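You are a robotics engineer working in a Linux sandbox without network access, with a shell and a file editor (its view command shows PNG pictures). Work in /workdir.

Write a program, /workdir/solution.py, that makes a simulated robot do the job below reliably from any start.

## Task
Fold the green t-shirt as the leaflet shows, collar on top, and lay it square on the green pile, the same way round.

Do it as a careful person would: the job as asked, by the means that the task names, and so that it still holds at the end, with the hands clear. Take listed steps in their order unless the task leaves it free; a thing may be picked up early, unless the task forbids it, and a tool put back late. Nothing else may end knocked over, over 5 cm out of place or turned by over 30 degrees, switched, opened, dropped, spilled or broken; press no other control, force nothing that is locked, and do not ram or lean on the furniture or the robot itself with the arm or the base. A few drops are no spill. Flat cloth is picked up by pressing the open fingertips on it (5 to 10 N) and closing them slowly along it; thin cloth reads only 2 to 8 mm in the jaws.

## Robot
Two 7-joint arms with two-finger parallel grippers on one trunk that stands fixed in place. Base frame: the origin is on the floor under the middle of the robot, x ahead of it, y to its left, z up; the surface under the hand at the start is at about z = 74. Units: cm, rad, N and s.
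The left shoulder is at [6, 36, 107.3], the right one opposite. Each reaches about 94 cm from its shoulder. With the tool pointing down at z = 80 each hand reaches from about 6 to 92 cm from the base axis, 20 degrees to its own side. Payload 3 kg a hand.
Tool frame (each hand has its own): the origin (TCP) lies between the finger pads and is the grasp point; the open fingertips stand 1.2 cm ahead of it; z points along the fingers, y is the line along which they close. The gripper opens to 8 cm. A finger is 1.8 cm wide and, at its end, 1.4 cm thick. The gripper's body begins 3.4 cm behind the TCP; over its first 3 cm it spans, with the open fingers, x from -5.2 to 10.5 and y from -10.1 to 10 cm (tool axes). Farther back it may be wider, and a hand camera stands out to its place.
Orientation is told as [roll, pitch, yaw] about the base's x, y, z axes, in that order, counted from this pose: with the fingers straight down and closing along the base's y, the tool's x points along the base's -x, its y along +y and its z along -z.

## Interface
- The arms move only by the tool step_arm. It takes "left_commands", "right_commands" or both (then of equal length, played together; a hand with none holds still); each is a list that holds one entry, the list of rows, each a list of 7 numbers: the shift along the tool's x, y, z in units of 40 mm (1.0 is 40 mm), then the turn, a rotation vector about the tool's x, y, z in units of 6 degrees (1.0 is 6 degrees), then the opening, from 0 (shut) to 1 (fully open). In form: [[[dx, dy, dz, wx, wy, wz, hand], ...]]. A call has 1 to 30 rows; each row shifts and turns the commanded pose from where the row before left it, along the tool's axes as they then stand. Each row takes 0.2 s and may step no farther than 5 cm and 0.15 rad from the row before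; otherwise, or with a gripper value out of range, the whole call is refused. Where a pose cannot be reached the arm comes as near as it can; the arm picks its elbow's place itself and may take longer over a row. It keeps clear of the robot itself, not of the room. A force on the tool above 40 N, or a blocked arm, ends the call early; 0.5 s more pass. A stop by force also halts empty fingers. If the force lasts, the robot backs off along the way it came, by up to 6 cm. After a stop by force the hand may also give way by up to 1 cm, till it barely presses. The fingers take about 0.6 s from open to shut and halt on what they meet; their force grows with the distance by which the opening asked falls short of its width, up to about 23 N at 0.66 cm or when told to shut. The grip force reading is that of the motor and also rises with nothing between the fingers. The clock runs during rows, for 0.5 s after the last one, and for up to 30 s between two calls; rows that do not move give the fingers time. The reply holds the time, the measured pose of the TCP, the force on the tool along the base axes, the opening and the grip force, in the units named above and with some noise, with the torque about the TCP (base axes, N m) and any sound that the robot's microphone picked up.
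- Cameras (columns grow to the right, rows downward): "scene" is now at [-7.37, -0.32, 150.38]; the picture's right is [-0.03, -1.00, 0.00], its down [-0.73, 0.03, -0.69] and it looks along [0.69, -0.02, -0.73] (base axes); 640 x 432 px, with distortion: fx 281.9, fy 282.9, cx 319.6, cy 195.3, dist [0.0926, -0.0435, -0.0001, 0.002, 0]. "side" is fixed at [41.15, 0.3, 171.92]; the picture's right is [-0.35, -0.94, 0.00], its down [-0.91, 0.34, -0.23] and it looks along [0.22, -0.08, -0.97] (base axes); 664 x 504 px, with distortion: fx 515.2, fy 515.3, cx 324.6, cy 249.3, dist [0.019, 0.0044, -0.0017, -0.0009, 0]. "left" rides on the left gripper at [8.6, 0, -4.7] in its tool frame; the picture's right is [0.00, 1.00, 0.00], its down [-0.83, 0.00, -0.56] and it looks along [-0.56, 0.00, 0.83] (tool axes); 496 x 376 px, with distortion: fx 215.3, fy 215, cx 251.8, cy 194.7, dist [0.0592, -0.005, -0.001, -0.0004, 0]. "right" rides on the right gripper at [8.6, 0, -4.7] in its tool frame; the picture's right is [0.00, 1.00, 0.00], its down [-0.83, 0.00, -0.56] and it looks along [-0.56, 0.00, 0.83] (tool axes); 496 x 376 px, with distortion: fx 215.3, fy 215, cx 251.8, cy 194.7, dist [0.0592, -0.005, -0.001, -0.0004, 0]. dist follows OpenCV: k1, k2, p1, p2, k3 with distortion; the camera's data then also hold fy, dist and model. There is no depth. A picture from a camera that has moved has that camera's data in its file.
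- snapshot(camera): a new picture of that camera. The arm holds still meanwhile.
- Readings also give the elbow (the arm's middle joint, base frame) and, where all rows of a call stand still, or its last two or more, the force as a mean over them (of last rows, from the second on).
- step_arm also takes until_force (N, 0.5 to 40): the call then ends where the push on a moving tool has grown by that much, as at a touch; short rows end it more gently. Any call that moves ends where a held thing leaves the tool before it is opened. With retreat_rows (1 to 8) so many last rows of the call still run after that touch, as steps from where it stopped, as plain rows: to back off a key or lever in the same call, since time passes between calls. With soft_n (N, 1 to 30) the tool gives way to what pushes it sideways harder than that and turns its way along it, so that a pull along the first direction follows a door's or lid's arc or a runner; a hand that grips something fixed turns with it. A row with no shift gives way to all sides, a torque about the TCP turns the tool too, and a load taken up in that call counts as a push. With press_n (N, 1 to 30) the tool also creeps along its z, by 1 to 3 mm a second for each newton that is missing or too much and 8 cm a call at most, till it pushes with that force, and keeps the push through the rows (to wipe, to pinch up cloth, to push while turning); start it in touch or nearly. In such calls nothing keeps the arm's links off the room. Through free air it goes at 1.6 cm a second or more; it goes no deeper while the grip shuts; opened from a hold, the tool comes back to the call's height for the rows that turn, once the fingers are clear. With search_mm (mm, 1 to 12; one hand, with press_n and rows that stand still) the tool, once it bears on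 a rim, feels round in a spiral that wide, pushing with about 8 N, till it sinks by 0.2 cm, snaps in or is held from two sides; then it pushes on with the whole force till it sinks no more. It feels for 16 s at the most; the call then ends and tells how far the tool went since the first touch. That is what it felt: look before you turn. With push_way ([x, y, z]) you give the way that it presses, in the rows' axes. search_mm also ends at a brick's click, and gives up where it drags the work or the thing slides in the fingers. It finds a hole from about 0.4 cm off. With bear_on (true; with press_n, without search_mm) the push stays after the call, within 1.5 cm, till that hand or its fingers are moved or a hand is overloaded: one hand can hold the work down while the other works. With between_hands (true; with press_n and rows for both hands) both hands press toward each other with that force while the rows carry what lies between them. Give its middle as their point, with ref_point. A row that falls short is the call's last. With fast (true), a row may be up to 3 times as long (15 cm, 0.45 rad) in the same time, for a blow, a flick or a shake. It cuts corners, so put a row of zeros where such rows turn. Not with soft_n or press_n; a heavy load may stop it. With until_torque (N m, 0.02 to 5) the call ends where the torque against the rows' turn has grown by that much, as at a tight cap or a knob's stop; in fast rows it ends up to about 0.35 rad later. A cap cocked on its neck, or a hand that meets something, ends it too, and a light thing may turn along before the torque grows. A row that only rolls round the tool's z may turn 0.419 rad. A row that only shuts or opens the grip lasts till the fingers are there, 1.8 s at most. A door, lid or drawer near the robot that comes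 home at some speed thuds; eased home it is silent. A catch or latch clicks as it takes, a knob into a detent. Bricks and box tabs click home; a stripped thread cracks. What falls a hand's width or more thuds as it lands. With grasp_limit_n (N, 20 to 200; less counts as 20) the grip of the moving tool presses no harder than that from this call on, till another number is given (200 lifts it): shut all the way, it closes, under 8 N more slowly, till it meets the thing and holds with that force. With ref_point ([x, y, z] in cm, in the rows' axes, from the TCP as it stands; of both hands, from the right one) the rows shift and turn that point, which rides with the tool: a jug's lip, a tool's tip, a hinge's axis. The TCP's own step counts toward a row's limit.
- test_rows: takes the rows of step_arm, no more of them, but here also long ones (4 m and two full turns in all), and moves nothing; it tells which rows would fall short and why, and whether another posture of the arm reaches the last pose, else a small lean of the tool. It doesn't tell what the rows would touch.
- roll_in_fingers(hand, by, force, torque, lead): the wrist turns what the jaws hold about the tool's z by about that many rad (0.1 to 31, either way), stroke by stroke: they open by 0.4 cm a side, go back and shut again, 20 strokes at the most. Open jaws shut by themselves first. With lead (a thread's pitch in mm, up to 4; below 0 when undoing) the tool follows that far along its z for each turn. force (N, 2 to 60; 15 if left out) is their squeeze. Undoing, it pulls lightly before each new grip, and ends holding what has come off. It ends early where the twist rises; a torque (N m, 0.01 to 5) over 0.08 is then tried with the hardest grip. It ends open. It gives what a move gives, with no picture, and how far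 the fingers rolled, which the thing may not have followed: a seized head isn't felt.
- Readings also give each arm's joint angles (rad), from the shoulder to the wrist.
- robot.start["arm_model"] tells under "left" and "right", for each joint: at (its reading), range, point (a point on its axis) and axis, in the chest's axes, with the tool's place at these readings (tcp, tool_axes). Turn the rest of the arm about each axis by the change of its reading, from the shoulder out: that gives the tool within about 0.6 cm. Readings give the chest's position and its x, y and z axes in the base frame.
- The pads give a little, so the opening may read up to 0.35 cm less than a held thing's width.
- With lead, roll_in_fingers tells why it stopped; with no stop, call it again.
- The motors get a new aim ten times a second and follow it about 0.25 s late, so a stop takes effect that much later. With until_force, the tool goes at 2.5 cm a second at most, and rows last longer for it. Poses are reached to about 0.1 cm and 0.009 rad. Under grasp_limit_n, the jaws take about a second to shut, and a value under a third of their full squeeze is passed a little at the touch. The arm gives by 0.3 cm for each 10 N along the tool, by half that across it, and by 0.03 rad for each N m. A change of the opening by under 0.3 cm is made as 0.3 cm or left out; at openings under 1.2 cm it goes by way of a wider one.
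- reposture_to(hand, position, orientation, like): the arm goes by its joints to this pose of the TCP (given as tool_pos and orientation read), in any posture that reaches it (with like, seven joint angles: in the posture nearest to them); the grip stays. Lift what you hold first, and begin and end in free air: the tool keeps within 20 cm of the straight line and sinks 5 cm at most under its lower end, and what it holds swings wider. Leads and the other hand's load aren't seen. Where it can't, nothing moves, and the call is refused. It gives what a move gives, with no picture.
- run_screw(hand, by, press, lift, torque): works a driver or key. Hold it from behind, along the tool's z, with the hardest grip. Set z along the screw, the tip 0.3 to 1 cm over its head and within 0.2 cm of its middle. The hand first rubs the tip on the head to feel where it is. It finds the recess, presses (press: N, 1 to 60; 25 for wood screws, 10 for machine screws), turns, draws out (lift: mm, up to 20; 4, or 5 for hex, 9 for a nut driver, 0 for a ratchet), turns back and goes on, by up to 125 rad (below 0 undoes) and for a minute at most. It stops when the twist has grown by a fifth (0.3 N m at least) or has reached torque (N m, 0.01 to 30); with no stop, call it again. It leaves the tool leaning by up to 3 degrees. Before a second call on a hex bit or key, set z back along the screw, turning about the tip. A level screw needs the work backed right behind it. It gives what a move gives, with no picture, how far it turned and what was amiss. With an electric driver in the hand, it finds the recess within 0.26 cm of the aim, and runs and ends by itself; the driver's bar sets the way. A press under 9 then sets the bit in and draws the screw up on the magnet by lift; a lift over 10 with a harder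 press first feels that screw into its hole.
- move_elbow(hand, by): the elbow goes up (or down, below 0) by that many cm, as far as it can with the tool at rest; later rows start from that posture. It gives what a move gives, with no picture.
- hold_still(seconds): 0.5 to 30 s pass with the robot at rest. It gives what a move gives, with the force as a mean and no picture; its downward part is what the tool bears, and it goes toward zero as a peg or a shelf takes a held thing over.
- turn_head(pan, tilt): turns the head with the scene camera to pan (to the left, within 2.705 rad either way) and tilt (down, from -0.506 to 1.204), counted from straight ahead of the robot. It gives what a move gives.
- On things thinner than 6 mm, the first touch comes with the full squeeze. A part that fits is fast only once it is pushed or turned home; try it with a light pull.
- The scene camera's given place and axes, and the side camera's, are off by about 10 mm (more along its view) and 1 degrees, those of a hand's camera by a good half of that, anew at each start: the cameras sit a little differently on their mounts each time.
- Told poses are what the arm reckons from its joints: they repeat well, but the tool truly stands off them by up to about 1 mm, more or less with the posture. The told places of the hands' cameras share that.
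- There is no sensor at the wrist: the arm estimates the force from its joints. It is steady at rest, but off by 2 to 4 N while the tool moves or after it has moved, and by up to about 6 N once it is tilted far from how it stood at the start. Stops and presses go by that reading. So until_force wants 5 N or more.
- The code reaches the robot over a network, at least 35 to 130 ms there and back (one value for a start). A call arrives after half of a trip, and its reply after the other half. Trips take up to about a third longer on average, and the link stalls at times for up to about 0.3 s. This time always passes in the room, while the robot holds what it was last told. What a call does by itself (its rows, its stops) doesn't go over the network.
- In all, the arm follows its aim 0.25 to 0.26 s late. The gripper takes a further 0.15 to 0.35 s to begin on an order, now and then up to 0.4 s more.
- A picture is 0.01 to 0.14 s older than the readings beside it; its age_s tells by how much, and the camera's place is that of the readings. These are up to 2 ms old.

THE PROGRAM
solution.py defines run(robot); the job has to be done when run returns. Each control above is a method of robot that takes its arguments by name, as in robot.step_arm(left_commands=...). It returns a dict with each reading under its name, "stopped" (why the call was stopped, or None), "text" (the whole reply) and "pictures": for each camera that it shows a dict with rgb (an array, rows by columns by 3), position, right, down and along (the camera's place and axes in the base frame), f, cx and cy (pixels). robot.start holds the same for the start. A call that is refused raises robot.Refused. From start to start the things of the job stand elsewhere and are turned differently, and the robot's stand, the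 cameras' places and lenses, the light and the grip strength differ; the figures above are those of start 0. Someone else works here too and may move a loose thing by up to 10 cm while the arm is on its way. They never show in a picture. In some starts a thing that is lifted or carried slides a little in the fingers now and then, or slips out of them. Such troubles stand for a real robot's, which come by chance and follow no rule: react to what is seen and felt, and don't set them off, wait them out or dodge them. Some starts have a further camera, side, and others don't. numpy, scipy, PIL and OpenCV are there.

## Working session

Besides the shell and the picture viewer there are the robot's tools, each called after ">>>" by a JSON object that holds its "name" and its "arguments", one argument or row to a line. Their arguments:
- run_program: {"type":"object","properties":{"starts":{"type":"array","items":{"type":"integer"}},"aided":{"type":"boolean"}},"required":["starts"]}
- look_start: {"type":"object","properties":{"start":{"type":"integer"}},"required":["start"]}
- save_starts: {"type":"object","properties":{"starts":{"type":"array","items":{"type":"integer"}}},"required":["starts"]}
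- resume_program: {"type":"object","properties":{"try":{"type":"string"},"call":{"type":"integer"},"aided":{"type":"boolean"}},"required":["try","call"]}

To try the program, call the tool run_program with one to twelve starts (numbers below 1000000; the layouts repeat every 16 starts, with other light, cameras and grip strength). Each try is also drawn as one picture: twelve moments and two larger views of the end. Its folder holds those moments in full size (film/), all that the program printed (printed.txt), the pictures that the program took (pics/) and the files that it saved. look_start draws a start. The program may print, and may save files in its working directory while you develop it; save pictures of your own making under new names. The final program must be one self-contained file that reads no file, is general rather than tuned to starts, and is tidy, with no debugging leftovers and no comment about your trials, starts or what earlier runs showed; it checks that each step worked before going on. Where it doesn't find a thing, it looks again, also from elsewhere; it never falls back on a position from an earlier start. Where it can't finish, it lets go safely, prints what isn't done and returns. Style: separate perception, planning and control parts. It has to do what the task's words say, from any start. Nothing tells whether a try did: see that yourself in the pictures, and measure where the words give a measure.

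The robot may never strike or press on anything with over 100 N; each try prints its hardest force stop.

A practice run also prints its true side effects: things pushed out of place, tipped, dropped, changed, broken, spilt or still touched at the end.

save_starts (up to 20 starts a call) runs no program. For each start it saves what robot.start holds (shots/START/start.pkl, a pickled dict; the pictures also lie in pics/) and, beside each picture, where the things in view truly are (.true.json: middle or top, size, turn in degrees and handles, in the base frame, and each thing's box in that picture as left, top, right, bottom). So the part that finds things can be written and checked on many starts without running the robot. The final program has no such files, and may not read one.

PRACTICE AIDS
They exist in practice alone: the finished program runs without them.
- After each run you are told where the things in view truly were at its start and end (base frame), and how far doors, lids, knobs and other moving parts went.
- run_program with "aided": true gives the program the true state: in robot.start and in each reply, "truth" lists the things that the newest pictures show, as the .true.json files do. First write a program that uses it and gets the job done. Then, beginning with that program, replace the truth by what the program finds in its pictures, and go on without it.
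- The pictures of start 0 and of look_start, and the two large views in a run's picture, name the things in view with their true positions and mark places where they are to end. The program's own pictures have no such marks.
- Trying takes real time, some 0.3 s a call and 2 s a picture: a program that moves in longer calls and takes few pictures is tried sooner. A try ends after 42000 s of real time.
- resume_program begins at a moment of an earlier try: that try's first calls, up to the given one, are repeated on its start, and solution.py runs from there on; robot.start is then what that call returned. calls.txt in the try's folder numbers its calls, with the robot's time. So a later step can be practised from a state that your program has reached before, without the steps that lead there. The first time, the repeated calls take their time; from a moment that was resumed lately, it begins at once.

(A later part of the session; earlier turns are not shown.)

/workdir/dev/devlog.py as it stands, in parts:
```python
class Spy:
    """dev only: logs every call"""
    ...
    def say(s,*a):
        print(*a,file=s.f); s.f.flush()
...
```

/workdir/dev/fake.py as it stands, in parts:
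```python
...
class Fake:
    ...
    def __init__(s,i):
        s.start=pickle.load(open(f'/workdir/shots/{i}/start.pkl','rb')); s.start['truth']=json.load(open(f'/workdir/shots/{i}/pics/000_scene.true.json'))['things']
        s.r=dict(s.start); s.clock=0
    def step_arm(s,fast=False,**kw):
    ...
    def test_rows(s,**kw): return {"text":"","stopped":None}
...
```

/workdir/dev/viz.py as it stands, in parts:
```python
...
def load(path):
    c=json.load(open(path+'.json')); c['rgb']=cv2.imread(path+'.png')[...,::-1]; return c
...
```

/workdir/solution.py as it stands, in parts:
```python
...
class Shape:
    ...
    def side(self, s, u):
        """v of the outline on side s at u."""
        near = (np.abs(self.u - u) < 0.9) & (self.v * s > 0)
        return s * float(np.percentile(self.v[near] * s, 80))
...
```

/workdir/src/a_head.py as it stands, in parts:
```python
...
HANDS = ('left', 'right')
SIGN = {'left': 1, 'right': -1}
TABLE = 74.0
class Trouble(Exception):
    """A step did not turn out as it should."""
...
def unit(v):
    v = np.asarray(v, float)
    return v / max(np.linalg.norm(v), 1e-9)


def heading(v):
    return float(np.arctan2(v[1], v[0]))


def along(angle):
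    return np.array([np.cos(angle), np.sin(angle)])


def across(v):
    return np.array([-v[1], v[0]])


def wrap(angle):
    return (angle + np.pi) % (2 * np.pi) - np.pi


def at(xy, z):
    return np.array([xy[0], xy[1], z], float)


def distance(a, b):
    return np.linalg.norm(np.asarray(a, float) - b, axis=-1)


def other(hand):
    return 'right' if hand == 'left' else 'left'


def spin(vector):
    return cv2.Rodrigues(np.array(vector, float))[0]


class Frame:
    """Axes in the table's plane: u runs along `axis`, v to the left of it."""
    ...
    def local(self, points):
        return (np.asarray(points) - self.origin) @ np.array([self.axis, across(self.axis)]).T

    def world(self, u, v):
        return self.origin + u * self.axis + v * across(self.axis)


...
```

View /tmp/a.png

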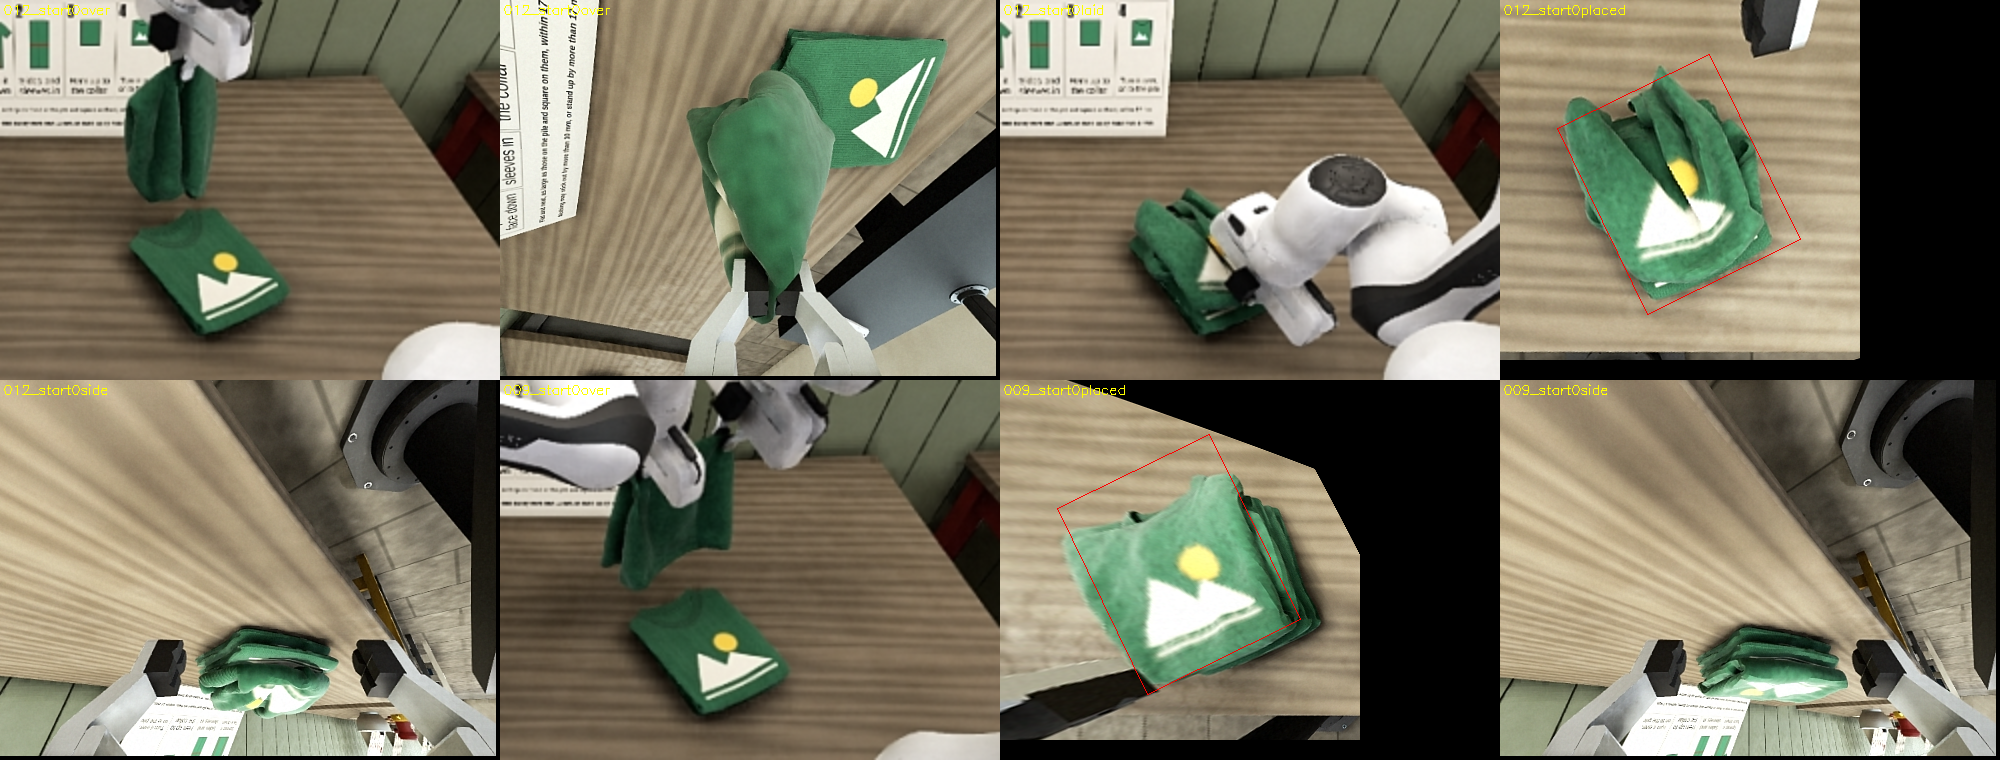

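```bash
cd /workdir
cd src; cat > c_plan.py <<'E'
# ---------------------------------------------------------------- planning

SHOULDER = {'left': np.array([6.0, 36.0, 107.3]), 'right': np.array([6.0, -36.0, 107.3])}
YAW_RANGE = {'left': (-3.4, 1.8), 'right': (-1.8, 3.4)}   # counted from the bearing of the tool
EASY_SPAN = (26.5, 68.5)                                  # shoulder to wrist
DOWN = np.diag([-1.0, 1.0, -1.0])
FINGERTIP = 1.2
PINCH_HEIGHT = TABLE + 1.25
SPLAY = 0.24                                              # lets the hands work side by side


class Pose:
    """Where a hand is to go. At yaw 0 its camera is on the robot's side; `lean` tilts the fingers
    that way by its length; `opening` is in cm. A yaw or opening of None stays as it is."""

    def __init__(self, p, yaw=None, lean=(0.0, 0.0), opening=None):
        self.p, self.yaw, self.lean, self.opening = np.array(p, float), yaw, np.array(lean, float), opening

    def shifted(self, by):
        return Pose(self.p + by, self.yaw, self.lean, self.opening)


def bearing(hand, p):
    return heading(np.asarray(p)[:2] - SHOULDER[hand][:2])


def tool_axes(yaw, lean):
    return spin([lean[1], -lean[0], 0]) @ spin([0, 0, yaw]) @ DOWN


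def wrist_span(hand, p, lean):
    """The distance from shoulder to wrist; takes arrays of places and leans."""
    def normed(v):
        return v / np.linalg.norm(v, axis=-1, keepdims=True)

    tilt = np.linalg.norm(lean, axis=-1, keepdims=True)
    z = np.concatenate([lean * np.sinc(tilt / np.pi), -np.cos(tilt)], -1)
    flange = p - 21.0 * z - SHOULDER[hand]
    out = normed(flange * [1, 1, 0])
    return np.linalg.norm(flange - 8.8 * normed(out - (out * z).sum(-1, keepdims=True) * z), axis=-1)


def strain(hand, p, lean):
    """How far a pose lies outside of the arm's easy reach."""
    span = wrist_span(hand, p, np.asarray(lean, float))
    return np.maximum(0, np.maximum(EASY_SPAN[0] - span, span - EASY_SPAN[1]))


def leaning(hand, p, way, low, high, base=(0.0, 0.0)):
    """The least lean along `way`, within limits and on top of `base`, that brings p into easy reach."""
    amounts = np.r_[0, np.arange(low, high + 0.01, 0.02)]
    leans = base + amounts[:, None] * way
    return leans[np.argmin(strain(hand, np.asarray(p, float), leans) + 0.1 * np.abs(amounts))]


def aloft(hand, p, yaw=None, opening=None):
    """A pose in the air; the nearer the table, the less it may lean."""
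    most = np.clip(0.3 + 0.05 * (p[2] - TABLE - 3), 0.3, 0.9)
    return Pose(p, yaw, leaning(hand, p, along(bearing(hand, p)), -most, most), opening)


def pinching(hand, xy, yaw, opening, z=PINCH_HEIGHT):
    """A pose on the cloth; it leans only so that both fingertips stay level."""
    return Pose(at(xy, z), yaw, leaning(hand, at(xy, z), along(yaw), -0.4, 0.3), opening)


def sideways(hand, forward=0.0):
    """The yaw that closes the fingers along `forward` and has the camera on the hand's own side."""
    return forward - SIGN[hand] * np.pi / 2


def parked(hand):
    return Pose([35, 55 * SIGN[hand], 108], 0.29 * SIGN[hand], opening=8)


def viewpoint(hand, target, height):
    """A pose from which the hand's camera looks down on a place from about that height."""
    yaw = bearing(hand, target)
    p, lean = at(target - 3 * along(yaw), TABLE + height - 7), -0.3 * along(yaw)
    while wrist_span(hand, p, lean) > EASY_SPAN[1]:
        p, lean = p - at(along(yaw), 0), 0.93 * lean
    while wrist_span(hand, p, lean) < EASY_SPAN[0]:
        p = p + at(along(yaw), 0)
    return Pose(p, yaw, lean, 8)


def calibration_poses(hand, target, count=4):
    """Poses that show the target from well-spread sides and in well-spread parts of the picture."""
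    camera, sight = np.array([8.6, 0, -4.7]), np.array([[0, 1, 0], [-0.83, 0, -0.56], [-0.56, 0, 0.83]]).T
    poses, traits = [], []
    for dx, dy, tilt in itertools.product(range(-36, 25, 10), range(-35, 36, 10), (-0.25, 0.25)):
        p = at(target[:2] + [dx, dy], TABLE + 32)
        if p[0] < 28 or distance(p[:2], SHOULDER[hand][:2]) < 36:
            continue
        for yaw in bearing(hand, p) + np.linspace(*(0.75 * np.array(YAW_RANGE[hand])), 8):
            lean = tilt * along(yaw)
            axes = tool_axes(yaw, lean)
            x, y, depth = (target - p - axes @ camera) @ axes @ sight
            if 25 < depth < 46 and abs(x) < 0.5 * depth and -0.35 < y / depth < 0.08 and not strain(hand, p, lean):
                poses.append(Pose(p, yaw, lean, 8))
                traits.append([*along(yaw), 1.5 * x / depth, 2 * y / depth])
    if len(poses) < count:
        raise Trouble('the pile is out of reach')
    traits = np.array(traits)
    chosen = [int(np.argmax(distance(traits, traits.mean(0))))]
    while len(chosen) < count:
        chosen.append(int(np.argmax(distance(traits[:, None], traits[chosen]).min(1))))
    return sorted((poses[k] for k in chosen), key=lambda pose: -SIGN[hand] * pose.yaw)


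def arc(hand, start, end, bulge, last_height):
    """The way of an edge that is turned over from one place on the table to another."""
    turns = np.linspace(0, np.pi, 9)[1:]
    rise = bulge * distance(start, end) / 2
    return [aloft(hand, at(start + (end - start) * (1 - np.cos(t)) / 2,
                           PINCH_HEIGHT + rise * np.sin(t) + (last_height - PINCH_HEIGHT) * t / np.pi)) for t in turns]


def hem_lay(hand, start, hem, half):
    """The ways that hang the shirt from its hem and lay it down again, the hem going to `hem`."""
    def stop(back, height):
        p = at(hem + [-back, SIGN[hand] * half], TABLE + height)
        return aloft(hand, p, sideways(hand)) if height > 10 else pinching(hand, p, sideways(hand), None, p[2])

    up = [aloft(hand, at(start + [-4, 0], TABLE + 7)), stop(22, 28), stop(38, 48)]
    return up, [stop(42, 43), stop(30, 30), stop(9, 8), stop(0.5, 2.2)]


def side_by_side(hand, frame, u, z, half, tilt=0.0, freedom=(-0.2, 0.6)):
    """One hand's pose when both hold the folded shirt, `half` to each side of the frame's axis."""
    p = at(frame.world(u, SIGN[hand] * half), z)
    base = tilt * frame.axis - SIGN[hand] * SPLAY * across(frame.axis)
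    return Pose(p, sideways(hand, heading(frame.axis)), leaning(hand, p, frame.axis, *freedom, base))


LAY_PATH = ((14.0, 27.0), (14.0, 21.0), (7.0, 18.5), (-4.0, 9.0), (-9.6, 2.9))   # (u, height) over the pile


def packet_lay(hand, pile, top, half, tilt):
    """The way that lays the hanging packet on the pile, collar end first."""
    return [side_by_side(hand, pile, u, top + z, half, tilt, (-0.2, 0.6) if z > 5 else (-0.1, 0.3)) for u, z in LAY_PATH]


E
cat > d_ctl.py <<'E'
# ---------------------------------------------------------------- control

class Arms:
    """Turns poses into rows for the robot. A hand's state is (x, y, z, yaw, lean x, lean y, opening)."""

    def __init__(self, robot):
        self.robot, self.reading, self.state = robot, robot.start, {}
        for hand in HANDS:
            self._resume(hand, 0.0 if self.reading[hand + '_grip_force'] > 5 else self.width(hand))

    def position(self, hand):
        return np.array(self.reading[hand + '_tool_pos'], float)

    def width(self, hand):
        return float(self.reading[hand + '_gripper_width'])

    def holds(self, hand):
        return self.state[hand][6] == 0 and self.width(hand) > 0.07

    def pose(self, hand):
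        state = self.state[hand]
        return Pose(state[:3], state[3], state[4:6])

    def _resume(self, hand, opening):
        """Takes the measured pose as the one to go on from."""
        axes = Rotation.from_euler('xyz', self.reading[hand + '_orientation']).as_matrix() @ DOWN
        lean = unit(axes[:2, 2]) * np.arccos(np.clip(-axes[2, 2], -1, 1))
        yaw = heading((tool_axes(0, lean) @ DOWN).T @ axes @ DOWN[:, 0])
        middle = bearing(hand, self.position(hand)) + np.mean(YAW_RANGE[hand])
        self.state[hand] = np.r_[self.position(hand), middle + wrap(yaw - middle), lean, opening]

    def _knots(self, hand, poses):
        knots = [self.state[hand]]
        for pose in poses:
            yaw, opening = knots[-1][[3, 6]]
            knots.append(np.r_[pose.p, yaw if pose.yaw is None else pose.yaw, pose.lean,
                               opening if pose.opening is None else pose.opening])
        return np.array(knots)

    def _timed(self, ways, speed):
        """The hands' states row by row; the hands pass their n-th poses together."""
        knots = {hand: self._knots(hand, poses) for hand, poses in ways.items()}
        steps = np.array([np.diff(k, axis=0) for k in knots.values()])
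        turns = np.abs(steps[..., 3]) + np.linalg.norm(steps[..., 4:6], axis=-1)
        spans = np.maximum(np.linalg.norm(steps[..., :3], axis=-1) / (0.2 * speed), turns / (0.36 if speed > 24 else 0.14))
        marks = np.r_[0, np.cumsum(np.maximum(spans.max(0), 1e-3))]
        pace = np.ones(int(np.ceil(marks[-1])))
        if speed > 6:
            pace = np.r_[0.5, pace[1:], 0.5]
        ticks = np.cumsum(pace) / pace.sum() * marks[-1]
        return {hand: np.stack([np.interp(ticks, marks, part) for part in k.T], 1) for hand, k in knots.items()}

    def _rows(self, hand, states):
        rows = []
        for last, state in zip([self.state[hand], *states], states):
            before, after = tool_axes(last[3], last[4:6]), tool_axes(state[3], state[4:6])
            turn = Rotation.from_matrix(before.T @ after).as_rotvec() / np.radians(6)
            rows.append(np.r_[before.T @ (state[:3] - last[:3]) / 4, turn, np.clip(state[6] / 8, 0, 1)].tolist())
        return rows

    def _play(self, states, **options):
        """Runs the rows and returns why they were cut short, if they were."""
        for i in range(0, len(next(iter(states.values()))), 30):
            part = {hand: s[i:i + 30] for hand, s in states.items()}
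            self.reading = self.robot.step_arm(**{hand + '_commands': [self._rows(hand, s)] for hand, s in part.items()},
                                               **options)
            stopped = self.reading['stopped'] or ('out of reach' if 'out of reach' in self.reading['text'] else None)
            for hand, s in part.items():
                self.state[hand] = s[-1].copy()
                if stopped or distance(s[-1][:3], self.position(hand)) > 1.0:
                    self._resume(hand, s[-1][6])
            if stopped:
                return stopped
        return None

    def attempt(self, ways, speed=45.0, **options):
        """Leads each hand through its poses; returns why the move was cut short, if it was."""
        if speed > 24:
            options['fast'] = True
        return self._play(self._timed(ways, speed), **options)

    def move(self, ways, speed=45.0):
        stopped = self.attempt(ways, speed)
        if stopped:
            raise Trouble(f'a move was cut short ({stopped})')

    def grip(self, hands, opening):
        self._play({hand: np.array([np.r_[self.state[hand][:6], opening]]) for hand in hands})

    def twisted(self, hand):
        """Whether the arm has drifted far from its plain elbow-up posture."""
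        joints = self.reading[hand + '_joint angles']
        out = along(bearing(hand, self.position(hand)))
        swing = (np.array(self.reading[hand + '_elbow'][:2]) - SHOULDER[hand][:2]) @ across(out)
        return abs(joints[4]) > 1.2 or joints[5] < 0.2 or abs(joints[2]) > 1.3 or abs(swing) > 12

    def reposture(self, hand, pose):
        """Goes to a pose by the joints, ending in the plain posture."""
        turn = bearing(hand, pose.p)
        orientation = Rotation.from_matrix(tool_axes(pose.yaw, pose.lean) @ DOWN).as_euler('xyz')
        self.reading = self.robot.reposture_to(hand=hand, position=pose.p.tolist(), orientation=orientation.tolist(),
                                               like=[turn, 0.0, 0.0, 2.2, 0.0, 1.0, turn - pose.yaw])
        self._resume(hand, self.state[hand][6])


E
cd ../dev; cat > p1.py <<'E'
def probe(S,A,ways):
    rows={h+'_commands':[A._rows(h,A._knots(h,w)[1:])] for h,w in ways.items()}
    try: r=S._r.test_rows(**rows)
    except Exception as e: return 'REFUSED '+str(e)
    return r['text']
def run(robot):
    S=Spy(robot); A=Arms(S); out={}
    try:
        A.move({h:[parked(h)] for h in HANDS})
        S.say(A.reading['left_joint angles'],A.reading['right_joint angles'])
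        P=lambda x,y:np.array([x,y],float)
        for xh in (56,60,64,68,72,76):
          for yc in (-4,0,4,8,12,16,20):
            w={}
            for h in HANDS:
                st=P(xh-2,yc+SIGN[h]*14.4); q=pinching(h,st,sideways(h),3); up,dn=hem_lay(h,st,P(xh,yc),14.4)
                w[h]=[q.shifted([0,0,10]),q]+up+dn
            out['relay',xh,yc]=probe(S,A,w)
            for k,h in ((-1,'right'),(1,'left')):
                w={}
                for g,(u,v) in {h:(1.7,15.3),other(h):(34,23.6)}.items():
                    st=P(xh-u,yc+k*v); q=pinching(g,st,0,3); a=arc(g,st,P(xh-u,yc+k*(18.5-v)),.8,76.3)
                    w[g]=[q.shifted([0,0,10]),q]+a+[a[-1].shifted([0,0,9])]
                out['side'+h,xh,yc]=probe(S,A,w)
            w={}
            for h in HANDS:
                st=P(xh-.8,yc+SIGN[h]*7); q=pinching(h,st,sideways(h),3); a=arc(h,st,P(xh-39.5,st[1]),.85,78)
                w[h]=[q.shifted([0,0,10]),q]+a+[a[-1].shifted([0,0,9])]
            out['hem',xh,yc]=probe(S,A,w)
            f=Frame(P(xh-20,yc),P(1,0))
            out['lift',xh,yc]=probe(S,A,{h:[side_by_side(h,f,u,z,7,0,fr) for u,z,fr in((0,86,(0,0)),(0,75.9,(0,0)),(-1,83,(-.2,.3)),(-4,96,(-.2,.6)),(-4,106,(-.2,.6)))] for h in HANDS})
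        f=Frame(P(46,6),P(1,0))
        for d in (-18,0,18):
          for tilt in (0,0.3):
            for x in range(36,70,4):
              for y in range(-46,-12,4):
                pl=Frame(P(x,y),along(np.radians(d)))
                out['lay',d,tilt,x,y]=probe(S,A,{h:[side_by_side(h,f,0,106,7)]+packet_lay(h,pl,78.2,7,tilt) for h in HANDS})
    except Exception: S.say(traceback.format_exc())
    pickle.dump(out,open('probe.pkl','wb'))
E
(cat ../src/a_head.py ../src/b_per.py ../src/c_plan.py ../src/d_ctl.py; echo "import time,pickle,traceback"; cat devlog.py p1.py) > ../solution.py; python3 fake.py 0; cat /tmp/f/log.txt | cut -c1-200
```

```text
#1 0s clk1.7 []  L[35.0, 55.0, 108.0] F[0.0, 0.0, 0.0] w8.0 R[35.0, -55.0, 108.0] F[0.0, 0.0, 0.0] w8.0
        T [[58.2, -6.6, 74.2], [67.3, -5.0, 74.2], [70.4, -2.3, 74.1], [52.1, -3.9, 74.1]] [64.2, 9.0, 74.2] 81.3 0.2
[0.059, 0.045, 0.059, 2.061, -0.002, 1.035, 0.122] [0.106, -0.326, 0.145, 2.347, 0.051, 1.121, 0.222]
```

>>> {"name": "run_program", "arguments": {
  "starts": [11],
  "aided": true
}}

```text
start 11: the program ran to its end; ended at 52 s after 697 calls; force stops 0; side effects: none; picture: runs/013_start11/film.png
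truly, at the start (base frame, cm): green t-shirt middle [42.3, 25.7, 76.8], its own corners (two of the hem, then the upper outer ends) [[39.9, 19.6, 74.2], [48.9, 21.6, 74.2], [51.9, 24.3, 74.1], [33.7, 22.1, 74.1]], the middle of its top edge [45.3, 35.4, 74.2], 20% lying open; folded green t-shirt middle [36.9, -5.8, 77.1], turned -106.0 degrees; folded green t-shirt middle [37.6, -6.9, 75.0], turned -109.0 degrees; t-shirt leaflet middle [74.8, 20.5, 87.3], turned -81.0 degrees
truly, at the end (base frame, cm): green t-shirt middle [42.3, 25.7, 76.8], its own corners (two of the hem, then the upper outer ends) [[39.9, 19.6, 74.2], [48.9, 21.6, 74.2], [51.9, 24.3, 74.1], [33.7, 22.1, 74.1]], the middle of its top edge [45.3, 35.4, 74.2], 20% lying open
```

```bash
cd /workdir/dev; cut -c1-200 ../runs/013_start11/log.txt; cat > t.py <<'E'
import pickle,re,collections
o=pickle.load(open('/workdir/runs/013_start11/probe.pkl','rb'))
c=collections.Counter(re.sub(r'[-\d.]+','#',v)[:260] for v in o.values())
for k,n in c.most_common(7): print(n,k.replace('\n','|'))
E
python3 t.py
```

```text
#1 8s clk2.3 []  L[35.1, 55.0, 108.0] F[-0.2, 0.9, -0.3] w7.99 R[34.9, -55.0, 108.0] F[-0.6, 0.7, -0.3] w7.99
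        T [[39.9, 19.6, 74.2], [48.9, 21.6, 74.2], [51.9, 24.3, 74.1], [33.7, 22.1, 74.1]] [45.3, 35.4, 74.2] 81.3 0.2
[-0.621, -0.644, 0.038, 2.653, 0.026, 1.133, -0.316] [0.127, -0.803, -0.621, 2.634, -0.454, 1.237, 0.11]
447 every row is in reach
49 left hand would fall short: row #, #, # (row #: the arm is stretched; short by # cm and # rad; another posture of the arm reaches the last pose)
33 left hand would fall short: row #, #, #, # (row #: the arm is stretched; short by # cm and # rad; another posture of the arm reaches the last pose)
31 left hand would fall short: row #, # (row #: the arm is stretched; short by # cm and # rad; another posture of the arm reaches the last pose)
25 left hand would fall short: row #, #, #, #, # (row #: the arm is stretched; short by # cm and # rad; no clear posture reaches the last pose from here)
15 right hand would fall short: row # (row #: joint # at its end (# is at the shoulder); short by # cm and # rad; another posture of the arm reaches the last pose)
8 right hand would fall short: row #, # (row #: joint # at its end (# is at the shoulder); short by # cm and # rad; no clear posture reaches the last pose from here; it does with the tool turned by [#, #, #] rad about the base axes)
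```

```bash
cd /workdir/dev; cat > t2.py <<'E'
import pickle,re,collections,sys
o=pickle.load(open(f'/workdir/runs/{sys.argv[1]}/probe.pkl','rb'))
def code(t):
    if 'every row' in t: return '.'
    s=''
    for m in re.finditer(r'(left|right) hand would fall short: row ([\d, ]+)\(row \d+: ([^;]*); short by ([\d.]+)',t):
        w=m[3]; s+=m[1][0].upper()+m[2].split(',')[0].strip()+('s' if 'stretch' in w else 'j'+w[6] if 'joint' in w else 'm' if 'meet' in w else '?')
    return s or t[:8]
G=collections.defaultdict(dict)
for k,v in o.items(): G[k[:-2]][k[-2:]]=code(v)
for g,d in G.items():
    xs=sorted({k[0] for k in d},reverse=True); ys=sorted({k[1] for k in d},reverse=True)
    print(g,' '.join(f'{y:<5}' for y in ys))
    for x in xs:
        row=[d.get((x,y),'') for y in ys]
        if set(row)!={'.'}: print('   ',x,' '.join(f'{c:<5}' for c in row))
print({re.search(r'row \d+: ([^;]*)',t)[1] for t in o.values() if 'short' in t})
E
python3 t2.py 013_start11
```

```text
('relay',) 20    16    12    8     4     0     -4   
('sideright',) 20    16    12    8     4     0     -4   
    76 R10s  L1m   L4m   L4m   L4m   L4m   L5m  
    60 L8m   .     .     .     .     .     .    
    56 L2j1  .     .     .     .     .     L2m  
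('sideleft',) 20    16    12    8     4     0     -4   
    76 R1s   R1s   .     .     .     .     .    
    72 R1s   R2s   .     .     .     .     .    
    68 R1s   .     .     .     .     .     .    
    64 L2mR1m .     .     .     .     .     .    
    60 L2mR1m L2mR1m R2m   R2m   .     .     .    
    56 L1mR1m L2mR1m L2mR1m L2mR1m R2m   .     .    
('hem',) 20    16    12    8     4     0     -4   
    76 R1s   .     .     .     .     L1m   .    
    72 .     .     .     .     .     .     L2m  
    64 L10m  L10m  .     .     .     .     .    
    60 L10m  L9m   L9mR9m L10m  .     .     .    
    56 L9m   L8mR11m L9mR9m L9mR11m L9mR11m L9mR9m L11mR9m
('lift',) 20    16    12    8     4     0     -4   
    56 .     .     L2m   .     .     .     .    
('lay', -18, 0) -14   -18   -22   -26   -30   -34   -38   -42   -46  
    68 .     L2s   L2s   L2s   L2s   L2s   L2s   L2s   L2s  
    64 .     .     L2s   L2s   L2s   L2s   L2s   L2s   L2s  
    60 .     .     .     L2s   L2s   L2s   L2s   L2s   L2s  
    56 .     .     .     .     L2s   L2s   L2s   L2s   L2s  
    52 .     .     .     .     .     L2s   L2s   L2s   L2s  
    48 .     .     .     .     .     .     L2s   L2s   L2s  
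    44 .     .     .     .     .     .     .     L2s   L2s  
    40 .     .     R6j4  R6j4  R6j4  R6j4  .     .     L2s  
    36 .     R6j4  R6j4  R6j4  R6m   R6m   R6m   R6m   L2sR6m
('lay', -18, 0.3) -14   -18   -22   -26   -30   -34   -38   -42   -46  
    68 .     .     L2s   L2s   L2s   L2s   L2s   L2s   L2s  
    64 .     .     .     L2s   L2s   L2s   L2s   L2s   L2s  
    60 .     .     .     .     L2s   L2s   L2s   L2s   L2s  
    56 .     .     .     .     .     L2s   L2s   L2s   L2s  
    52 .     .     .     .     .     .     L2s   L2s   L2s  
    48 .     .     .     .     .     .     .     L2s   L2s  
    44 .     .     R6m   R6m   R6m   R6m   .     .     L2s  
    40 .     R6m   R5j4  R5j4  R5j4  R5m   R6j4  R6j4  L2s  
    36 R5j4  R5j4  R5j4  R5j4  R5j4  R5m   R5m   R5m   R6j4 
('lay', 0, 0) -14   -18   -22   -26   -30   -34   -38   -42   -46  
    68 .     .     L2s   L2s   L2s   L2s   L2s   L2s   L2s  
    64 .     .     .     .     L2s   L2s   L2s   L2s   L2s  
    60 .     .     .     .     .     L2s   L2s   L2s   L2s  
    56 .     .     .     .     .     .     L2s   L2s   L2s  
    52 .     .     .     .     .     .     .     L2s   L2s  
    48 .     .     .     .     .     .     .     L2s   L2s  
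    44 .     .     .     .     .     .     .     .     L2s  
    36 .     R6j4  R6m   R6j4  R6m   R6m   .     .     .    
('lay', 0, 0.3) -14   -18   -22   -26   -30   -34   -38   -42   -46  
    68 .     .     .     L2s   L2s   L2s   L2s   L2s   L2s  
    64 .     .     .     .     L2s   L2s   L2s   L2s   L2s  
    60 .     .     .     .     .     .     L2s   L2s   L2s  
    56 .     .     .     .     .     .     L2s   L2s   L2s  
    52 .     .     .     .     .     .     .     L2s   L2s  
    48 .     .     .     .     .     .     .     .     L2s  
    44 .     .     .     .     .     .     .     .     L2s  
    40 R6m   R6m   R6j4  R6j4  R6j4  R6j4  .     .     .    
    36 R6j4  R5j4  R5j4  R5m   R5j4  R5m   L6mR6j4 L6mR6m L6m  
('lay', 18, 0) -14   -18   -22   -26   -30   -34   -38   -42   -46  
    68 .     .     .     .     L2s   L2s   L2s   L2s   L2s  
    64 .     .     .     .     .     L2s   L2s   L2s   L2s  
    60 .     .     .     .     .     .     L2s   L2s   L2s  
    56 .     .     .     .     .     .     .     L2s   L2s  
    52 .     .     .     .     .     .     .     L2s   L2s  
    48 .     .     .     .     .     .     .     .     L2s  
    36 .     .     .     .     .     .     L6m   .     .    
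('lay', 18, 0.3) -14   -18   -22   -26   -30   -34   -38   -42   -46  
    68 .     .     .     .     L2s   L2s   L2s   L2s   L2s  
    64 .     .     .     .     .     L2s   L2s   L2s   L2s  
    60 .     .     .     .     .     .     L2s   L2s   L2s  
    56 .     .     .     .     .     .     .     L2s   L2s  
    52 .     .     .     .     .     .     .     .     L2s  
    48 .     .     .     .     .     .     .     .     L2s  
    40 .     .     .     .     .     .     .     L6m   L6m  
    36 R6j4  R6j4  R6j4  R6j4  L6mR6j4 L6mR6m L6mR6m L6m   L6mR6m
{'joint 4 at its end (1 is at the shoulder)', 'joint 4, 7 at its end (1 is at the shoulder)', "the arm would meet the robot's body", 'the arm is stretched', 'joint 1, 7 at its end (1 is at the shoulder)', 'the arm would meet the other arm'}
```

```bash
cd /workdir/dev; cat > t.py <<'E'
import pickle,re
o=pickle.load(open('/workdir/runs/013_start11/probe.pkl','rb'))
for k in [('sideright',76,8),('sideright',76,16),('sideright',56,-4),('sideright',60,20),('sideleft',60,12),('sideleft',60,8),('sideleft',60,16),('sideleft',56,4),('sideleft',56,12),('sideleft',72,16),('hem',76,0),('hem',72,-4),('hem',64,16),('hem',60,12),('hem',60,8),('hem',56,0),('lift',56,12),('lay',18,0,36,-38),('lay',0,0,36,-30)]:
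    print(k,re.sub(r'hand would fall short:|the arm would|; (another|no clear).*?\)','',o[k]).replace('\n','|')[:230])
E
python3 t.py
```

```text
('sideright', 76, 8) left  row 4, 5, 6 (row 4:  meet the other arm; short by 4.0 cm and 0.0 rad
('sideright', 76, 16) left  row 1 (row 1:  meet the other arm; short by 6.6 cm and 0.035 rad
('sideright', 56, -4) left  row 2 (row 2:  meet the robot's body; short by 4.6 cm and 0.0 rad
('sideright', 60, 20) left  row 8 (row 8:  meet the other arm; short by 2.6 cm and 0.07 rad
('sideleft', 60, 12) right  row 2 (row 2:  meet the robot's body; short by 3.2 cm and 0.0 rad
('sideleft', 60, 8) right  row 2 (row 2:  meet the robot's body; short by 2.5 cm and 0.0 rad
('sideleft', 60, 16) left  row 2 (row 2:  meet the other arm; short by 8.1 cm and 0.0 rad|right  row 1 (row 1:  meet the other arm; short by 4.9 cm and 0.017 rad
('sideleft', 56, 4) right  row 2 (row 2:  meet the robot's body; short by 4.6 cm and 0.0 rad
('sideleft', 56, 12) left  row 2 (row 2:  meet the other arm; short by 9.1 cm and 0.0 rad|right  row 1 (row 1:  meet the other arm; short by 4.7 cm and 0.017 rad
('sideleft', 72, 16) right  row 2 (row 2: the arm is stretched; short by 1.3 cm and 0.0 rad
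('hem', 76, 0) left  row 1, 2, 3 (row 1:  meet the other arm; short by 0.7 cm and 0.017 rad
('hem', 72, -4) left  row 2 (row 2:  meet the other arm; short by 8.0 cm and 0.0 rad
('hem', 64, 16) left  row 10 (row 10:  meet the robot's body; short by 1.0 cm and 0.035 rad
('hem', 60, 12) left  row 9 (row 9:  meet the other arm; short by 1.2 cm and 0.035 rad|right  row 9 (row 9:  meet the other arm; short by 1.2 cm and 0.0 rad
('hem', 60, 8) left  row 10 (row 10:  meet the other arm; short by 4.2 cm and 0.052 rad
('hem', 56, 0) left  row 9 (row 9:  meet the other arm; short by 4.8 cm and 0.07 rad|right  row 9 (row 9:  meet the other arm; short by 4.3 cm and 0.07 rad
('lift', 56, 12) left  row 2 (row 2:  meet the other arm; short by 1.1 cm and 0.0 rad
('lay', 18, 0, 36, -38) left  row 6 (row 6:  meet the robot's body; short by 0.8 cm and 0.0 rad
('lay', 0, 0, 36, -30) right  row 6 (row 6:  meet the other arm; short by 3.3 cm and 0.035 rad
```

```bash
cd /workdir/src; python3 - <<'E'
s=open('c_plan.py').read()
a=s.index('def arc(');
s=s[:a]+'''def side_by_side(hand, frame, u, v, z, freedom, splay=SPLAY, opening=None):
    """One hand's pose when both work close together, their fingers closing along the frame's axis."""
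    p = at(frame.world(u, v), z)
    lean = leaning(hand, p, frame.axis, *freedom, -SIGN[hand] * splay * across(frame.axis))
    return Pose(p, sideways(hand, heading(frame.axis)), lean, opening)


def arc(start, end, bulge, last_height):
    """The points that an edge passes when it is turned over from one place on the table to another."""
    t = np.linspace(0, np.pi, 9)[1:, None]
    heights = PINCH_HEIGHT + bulge * distance(start, end) / 2 * np.sin(t) + (last_height - PINCH_HEIGHT) * t / np.pi
    return np.hstack([start + (end - start) * (1 - np.cos(t)) / 2, heights])


def hem_lay(hand, start, hem, half):
    """The ways that hang the shirt from its hem and lay it down again, the hem going to `hem`."""
    def stop(back, height):
        p = at(hem + [-back, SIGN[hand] * half], TABLE + height)
        return aloft(hand, p, sideways(hand)) if height > 10 else pinching(hand, p, sideways(hand), None, p[2])

    up = [aloft(hand, at(start + [-4, 0], TABLE + 7)), stop(22, 28), stop(38, 48)]
    return up, [stop(42, 43), stop(30, 30), stop(9, 8), stop(0.5, 2.2)]


def side_fold(hand, start, end, forward, at_hem, last_height):
    """Poses above, on and with one end of a side. The hand at the sleeve leans out of the other arm's way."""
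    if at_hem:
        grip = pinching(hand, start, forward, 3.0)
        return [grip.shifted([0, 0, 10]), grip] + [aloft(hand, p) for p in arc(start, end, 0.8, last_height)]
    grip = pinching(hand, start, forward - SIGN[hand] * np.pi, 3.0)
    way = [Pose(p, grip.yaw, along(bearing(hand, p)) * min(0.35, 0.06 * (p[2] - TABLE - 2)), opening)
           for p, opening in [(grip.p + [0, 0, 8], 3.0)] + [(p, None) for p in arc(start, end, 0.8, last_height)]]
    return [way[0], grip] + way[1:]


def hem_fold(hand, start, end, forward):
    """Poses above, on and with one corner of the hem."""
    frame = Frame((0, 0), along(forward))
    grip = side_by_side(hand, frame, *frame.local(start), PINCH_HEIGHT + 0.1, (0, 0), 0.12, 3.4)
    return [grip.shifted([0, 0, 10]), grip] + [side_by_side(hand, frame, *frame.local(p[:2]), p[2], (-0.2, 0.2), 0.2)
                                               for p in arc(start, end, 0.85, TABLE + 4)]


LAY_PATH = ((14.0, 27.0), (14.0, 21.0), (7.0, 18.5), (-4.0, 9.0), (-9.6, 2.9))   # (u, height) over the pile


def packet_lay(hand, pile, top, v):
    """The way that lays the hanging packet on the pile, collar end first."""
    return [side_by_side(hand, pile, u, v, top + z, (0, min(0.85, 0.2 + 0.04 * z))) for u, z in LAY_PATH]


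def pushing(hand, face, way, loaded):
    """The pose in which the open fingers touch the middle of a side of the pile, to push it along `way`.
    They lean to keep the gripper clear of a shirt that lies on top."""
    if loaded:
        yaws, pose = [heading(-way)], Pose(at(face - 1.5 * way, TABLE + 1.95), None, 0.7 * way, 8)
    else:
        yaws, pose = [heading(way), heading(-way)], Pose(at(face - 0.9 * way, TABLE + 2), None, (0, 0), 8)
    middle = bearing(hand, pose.p) + np.mean(YAW_RANGE[hand])
    pose.yaw = middle + min((wrap(yaw - middle) for yaw in yaws), key=abs)
    return pose


'''
s=s.replace('''leaning(hand, at(xy, z), along(yaw), -0.4, 0.3)''','''leaning(hand, at(xy, z), along(yaw), -0.4, 0.3)''').replace('EASY_SPAN = (26.5, 68.5)','EASY_SPAN = (24.0, 68.5)')
open('c_plan.py','w').write(s)
E
cd ../dev; cat > p1.py <<'E'
def probe(S,A,ways):
    rows={h+'_commands':[A._rows(h,A._knots(h,w)[1:])] for h,w in ways.items()}
    try: r=S._r.test_rows(**rows)
    except Exception as e: return 'REFUSED '+str(e)
    return r['text']
def run(robot):
    S=Spy(robot); A=Arms(S); out={}
    try:
        A.move({h:[Pose([38,52*SIGN[h],108],0.23*SIGN[h])] for h in HANDS})
        S.say(A.reading['left_joint angles'],A.reading['right_joint angles'],A.reading['left_elbow'],A.reading['right_elbow'])
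        P=lambda x,y:np.array([x,y],float)
        for xh in (56,58,60,64,68,72,74,76,78):
          for yc in (-4,0,4,8,12,16):
            for k,h in ((-1,'right'),(1,'left')):
                w={}
                for g,(u,v) in {h:(1.7,15.3),other(h):(34,23.6)}.items():
                    a=side_fold(g,P(xh-u,yc+k*v),P(xh-u,yc+k*(18.5-v)),0,g==h,76.3)
                    w[g]=a+[a[-1].shifted([0,0,9])]
                out['side'+h,xh,yc]=probe(S,A,w)
            w={}
            for h in HANDS:
                st=P(xh-.8,yc+SIGN[h]*7); a=hem_fold(h,st,P(xh-39.5,st[1]),0)
                w[h]=a+[a[-1].shifted([0,0,9])]
            out['hem',xh,yc]=probe(S,A,w)
        for nm,d in (('L',90),('R',-90),('out',0),('in',180)):
          for dd in (-18,18):
            way=along(np.radians(d+dd))
            for loaded in (0,1):
              for h in (('right','left') if nm=='out' else ('right',)):
                if nm=='in' and not loaded or nm=='out' and loaded or nm=='R' and not loaded: continue
                for x in (36,42,48,54,60,66):
                  for y in (-44,-34,-24,-14,-4):
                    q=pushing(h,P(x,y)-way*10.5,way,loaded); b=q.shifted(at(-2.5*way,0))
                    out['push',nm,dd,loaded,h,x,y]=probe(S,A,{h:[b.shifted([0,0,12]),b,q.shifted(at(3*way,0))]})
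    except Exception: S.say(traceback.format_exc())
    pickle.dump(out,open('probe.pkl','wb'))
E
(cat ../src/a_head.py ../src/b_per.py ../src/c_plan.py ../src/d_ctl.py; echo "import time,pickle,traceback"; cat devlog.py p1.py) > ../solution.py; sed -i 's/^        s.r=dict(s.start); s.clock=0/        s.r=dict(s.start); s.clock=0/' fake.py; python3 fake.py 0; tail -n +3 /tmp/f/log.txt | cut -c1-200
```

```text
[0.059, 0.045, 0.059, 2.061, -0.002, 1.035, 0.122] [0.106, -0.326, 0.145, 2.347, 0.051, 1.121, 0.222] [15.58, 34.9, 138.49] [3.5, -35.1, 139.79]
```

>>> {"name": "run_program", "arguments": {
  "starts": [11]
}}

```text
start 11: the program ran to its end; ended at 39 s after 523 calls; force stops 0; side effects: none; picture: runs/014_start11/film.png
truly, at the start (base frame, cm): green t-shirt middle [42.3, 25.7, 76.8], its own corners (two of the hem, then the upper outer ends) [[39.9, 19.6, 74.2], [48.9, 21.6, 74.2], [51.9, 24.3, 74.1], [33.7, 22.1, 74.1]], the middle of its top edge [45.3, 35.4, 74.2], 20% lying open; folded green t-shirt middle [36.9, -5.8, 77.1], turned -106.0 degrees; folded green t-shirt middle [37.6, -6.9, 75.0], turned -109.0 degrees; t-shirt leaflet middle [74.8, 20.5, 87.3], turned -81.0 degrees
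truly, at the end (base frame, cm): green t-shirt middle [42.3, 25.7, 76.8], its own corners (two of the hem, then the upper outer ends) [[39.9, 19.6, 74.2], [48.9, 21.6, 74.2], [51.9, 24.3, 74.1], [33.7, 22.1, 74.1]], the middle of its top edge [45.3, 35.4, 74.2], 20% lying open
```

```bash
cd /workdir/dev; cut -c1-200 ../runs/014_start11/log.txt | tail -n 1; sed -i "s/'m' if 'meet' in w/'m' if 'other arm' in w else 'b' if 'body' in w/" t2.py; python3 t2.py 014_start11
```

```text
[-0.564, -0.607, 0.091, 2.625, 0.059, 1.122, -0.286] [0.182, -0.723, -0.571, 2.609, -0.394, 1.196, 0.11] [-3.11, 29.3, 137.91] [-8.61, -43.19, 135.6]
('sideright',) 16    12    8     4     0     -4   
    78 L1j7R9m L1j7  L1j7  L1j7  L1j7  L1j7 
    76 L1j7  L1j7  L1j7  L1j7  L1j7  L1j7 
    74 L1j7  L1j7  L1j7  L1j7  L1j7  L1j7 
    72 L1j7  L1j7  L1j7  L1j7  L1j7  L1j7 
    68 L1j7  L1j7  L1j7  L1j7  L1j7  L1j7 
    64 L1j7  L1j7  L1j7  L1j7  L1j7  L1j7 
    60 L1j7  L1j7  L1j7  L1j7  L1j7  L1j7 
    58 L1j7  L1j7  L1j7  L1j7  L1j7  L1j7 
    56 L1j7  L1j7  L1j7  L1j7  L1j7  L1j7 
('sideleft',) 16    12    8     4     0     -4   
    78 R1j7  R1j7  R1j7  R1j7  R1j7  R1j7 
    76 R1j7  R1j7  R1j7  R1j7  R1j7  R1j7 
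    74 R1j7  R1j7  R1j7  R1j7  R1j7  R1j7 
    72 R1j7  R1j7  R1j7  R1j7  R1j7  R1j7 
    68 R1j7  R1j7  R1j7  R1j7  R1j7  R1j7 
    64 R1j7  R1j7  R1j7  R1j7  R1j7  R1j7 
    60 R1j7  R1j7  R1j7  R1j7  R1j7  R1j7 
    58 R1j7  R1j7  R1j7  R1j7  R1j7  R1j7 
    56 R1b   R1b   R1j7  R1j7  R1j7  R1j7 
('hem',) 16    12    8     4     0     -4   
    78 R1s   R1s   .     .     .     .    
    76 R1s   .     .     .     .     .    
    64 L11j4R11m .     .     .     .     .    
    60 L9j4R11m L9j4  L11j4 L10m  .     .    
    58 L8j4R11m L9j2  L9j4  L10m  .     .    
    56 L8mR11m L8j4  L9j4  L10m  .     R11j4
('push', 'L', -18, 0, 'right') -4    -14   -24   -34   -44  
('push', 'L', -18, 1, 'right') -4    -14   -24   -34   -44  
    36 R1j4  R1j4  .     .     .    
('push', 'L', 18, 0, 'right') -4    -14   -24   -34   -44  
('push', 'L', 18, 1, 'right') -4    -14   -24   -34   -44  
('push', 'R', -18, 1, 'right') -4    -14   -24   -34   -44  
    66 R1s   R1s   .     .     .    
    60 R1s   R2s   .     .     .    
    54 R1s   .     .     .     .    
('push', 'R', 18, 1, 'right') -4    -14   -24   -34   -44  
('push', 'out', -18, 0, 'right') -4    -14   -24   -34   -44  
    42 .     .     .     R1j2  R1j2 
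    36 .     .     R1b   R1j4  R1b  
('push', 'out', -18, 0, 'left') -4    -14   -24   -34   -44  
    66 .     .     .     L2s   L1s  
    60 .     .     .     L3s   L1s  
    54 .     .     .     .     L1j2 
    48 .     .     .     L1j7  L1b  
    42 .     .     L1b   L1b   L1b  
    36 L1j2  L1j7  L1b   L1b   L1b  
('push', 'out', 18, 0, 'right') -4    -14   -24   -34   -44  
    42 .     .     R1j2  R1j2  .    
    36 .     R1j2  R1b   R1b   R1j2 
('push', 'out', 18, 0, 'left') -4    -14   -24   -34   -44  
    66 .     .     L3s   L1s   L1s  
    60 .     .     .     L1s   L1s  
    54 .     .     .     L1s   L1s  
    48 .     .     .     .     L1s  
    42 .     .     .     .     L1s  
    36 .     .     .     L1m   L1m  
('push', 'in', -18, 1, 'right') -4    -14   -24   -34   -44  
    66 R1s   R1s   R1s   R1s   R1s  
    60 R1s   R1s   R1s   R1s   R1s  
('push', 'in', 18, 1, 'right') -4    -14   -24   -34   -44  
    66 R1s   R1s   R1s   R1s   R1s  
    60 R1s   R1s   R1s   R1s   R1s  
    54 R1s   R1s   .     .     .    
    48 R1s   .     .     .     .    
{'joint 2, 7 at its end (1 is at the shoulder)', 'joint 7 at its end (1 is at the shoulder)', 'joint 4 at its end (1 is at the shoulder)', 'joint 2, 4 at its end (1 is at the shoulder)', "the arm would meet the robot's body", 'the arm is stretched', 'the arm would meet the other arm'}
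```

```bash
cd /workdir; grep -h '\[heap\]' runs/004_start{0,5,6,8,9}/log.txt | cut -c1-110 | awk 'NR%4==1||NR%4==2' | head -10; grep -h '\[tip[12]\]' runs/004_start{0,5}/log.txt | cut -c1-130 | head -14; grep -h 'stretch' runs/004_start{0,5}/log.txt | cut -c1-200 | head -6
```

```text
#16 124s clk14.9 [heap]  L[60.9, -0.7, 78.4] F[0.0, 0.2, 1.0] w8.0
#17 379s clk17.3 [heap]  L[60.9, -0.6, 78.4] F[0.1, -0.7, 0.8] w0.85
#17 625s clk21.0 [heap]  L[44.8, 14.8, 78.4] F[-0.1, 1.4, 1.1] w0.76
#18 730s clk23.0 [heap]  L[41.0, 1.1, 119.9] F[-0.6, 1.6, 0.3] w0.76
#18 551s clk23.6 [heap]  L[44.0, -5.0, 120.0] F[-0.8, -0.3, -0.7] w0.8
#16 200s clk17.6 [heap]  L[46.2, 5.6, 78.5] F[-1.3, -0.9, 0.1] w8.0
#16 120s clk15.8 [heap]  L[53.7, 4.2, 78.4] F[-0.4, -1.5, -0.5] w7.99
#17 425s clk18.8 [heap]  L[53.8, 4.2, 78.4] F[-0.4, -1.3, -0.7] w0.81
#25 857s clk27.9 [tip1]  L[42.1, 8.8, 77.0] F[-0.1, -1.0, 0.2] w3.98
#26 918s clk29.5 [tip1]  L[42.1, 8.9, 75.4] F[-0.9, 0.1, 1.8] w3.98 STOP stopped in row 5 (left hand): the force on the tool chang
#27 966s clk30.7 [tip1]  L[42.1, 8.9, 75.5] F[-0.5, 0.4, 1.4] w0.38
#28 1074s clk32.8 [tip1]  L[50.9, 5.1, 130.0] F[-0.1, 0.3, -1.2] w0.37
#33 1413s clk39.7 [tip2]  R[54.2, 7.0, 76.9] F[-3.4, -2.3, 2.0] w3.01
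#34 1471s clk40.8 [tip2]  R[54.2, 7.0, 76.2] F[-1.6, 1.2, 0.6] w3.01 STOP stopped in row 3 (right hand): the force on the tool cha
#35 1528s clk42.0 [tip2]  R[54.2, 7.0, 76.3] F[-1.0, -0.5, -0.1] w0.17
#25 1065s clk31.6 [tip1]  L[34.3, 5.1, 76.9] F[0.0, 2.0, -0.2] w4.03
#26 1120s clk33.3 [tip1]  L[34.5, 5.0, 75.5] F[-0.6, 0.9, 1.6] w4.03 STOP stopped in row 5 (left hand): the force on the tool chan
#27 1303s clk38.9 [tip1]  L[34.3, 5.0, 75.5] F[-0.3, 2.3, 1.1] w0.43
#28 1387s clk41.0 [tip1]  L[41.0, 1.0, 129.9] F[0.4, 1.5, -1.5] w0.43
#33 1661s clk47.6 [tip2]  R[44.8, 5.3, 77.1] F[-0.2, -1.4, -0.1] w2.97
#34 1747s clk49.3 [tip2]  R[44.7, 5.3, 75.6] F[-1.4, -0.1, 2.9] w2.97 STOP stopped in row 5 (right hand): the force on the tool ch
#35 1998s clk54.9 [tip2]  R[44.8, 5.3, 75.6] F[-0.7, -1.0, 0.9] w0.36
#36 1636s clk44.1 [stretch]  L[53.0, 37.1, 117.9] F[-0.1, 0.3, -0.7] w0.37 R[53.1, -4.9, 118.1] F[-1.6, 0.7, 0.5] w0.17
#37 1741s clk46.6 [stretch]  L[52.9, 40.7, 117.8] F[-0.3, -2.1, -1.0] w0.36 R[53.1, -8.5, 118.0] F[-1.5, 1.8, 0.3] w0.17 STOP stopped in row 9 (left hand): the force on the tool changed by as much as 
#38 snap scene [stretch] pic13
#36 2085s clk57.1 [stretch]  L[42.9, 33.0, 118.0] F[0.1, -0.3, -1.1] w0.43 R[43.0, -9.0, 118.0] F[-0.3, 0.2, 0.1] w0.33
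#37 2173s clk59.7 [stretch]  L[43.1, 36.5, 117.9] F[1.2, -2.6, -0.3] w0.43 R[43.0, -12.7, 118.0] F[-0.3, 4.2, -0.7] w0.33 STOP stopped in row 9 (right hand): the force on the tool changed by as much a
#38 snap scene [stretch] pic13
```

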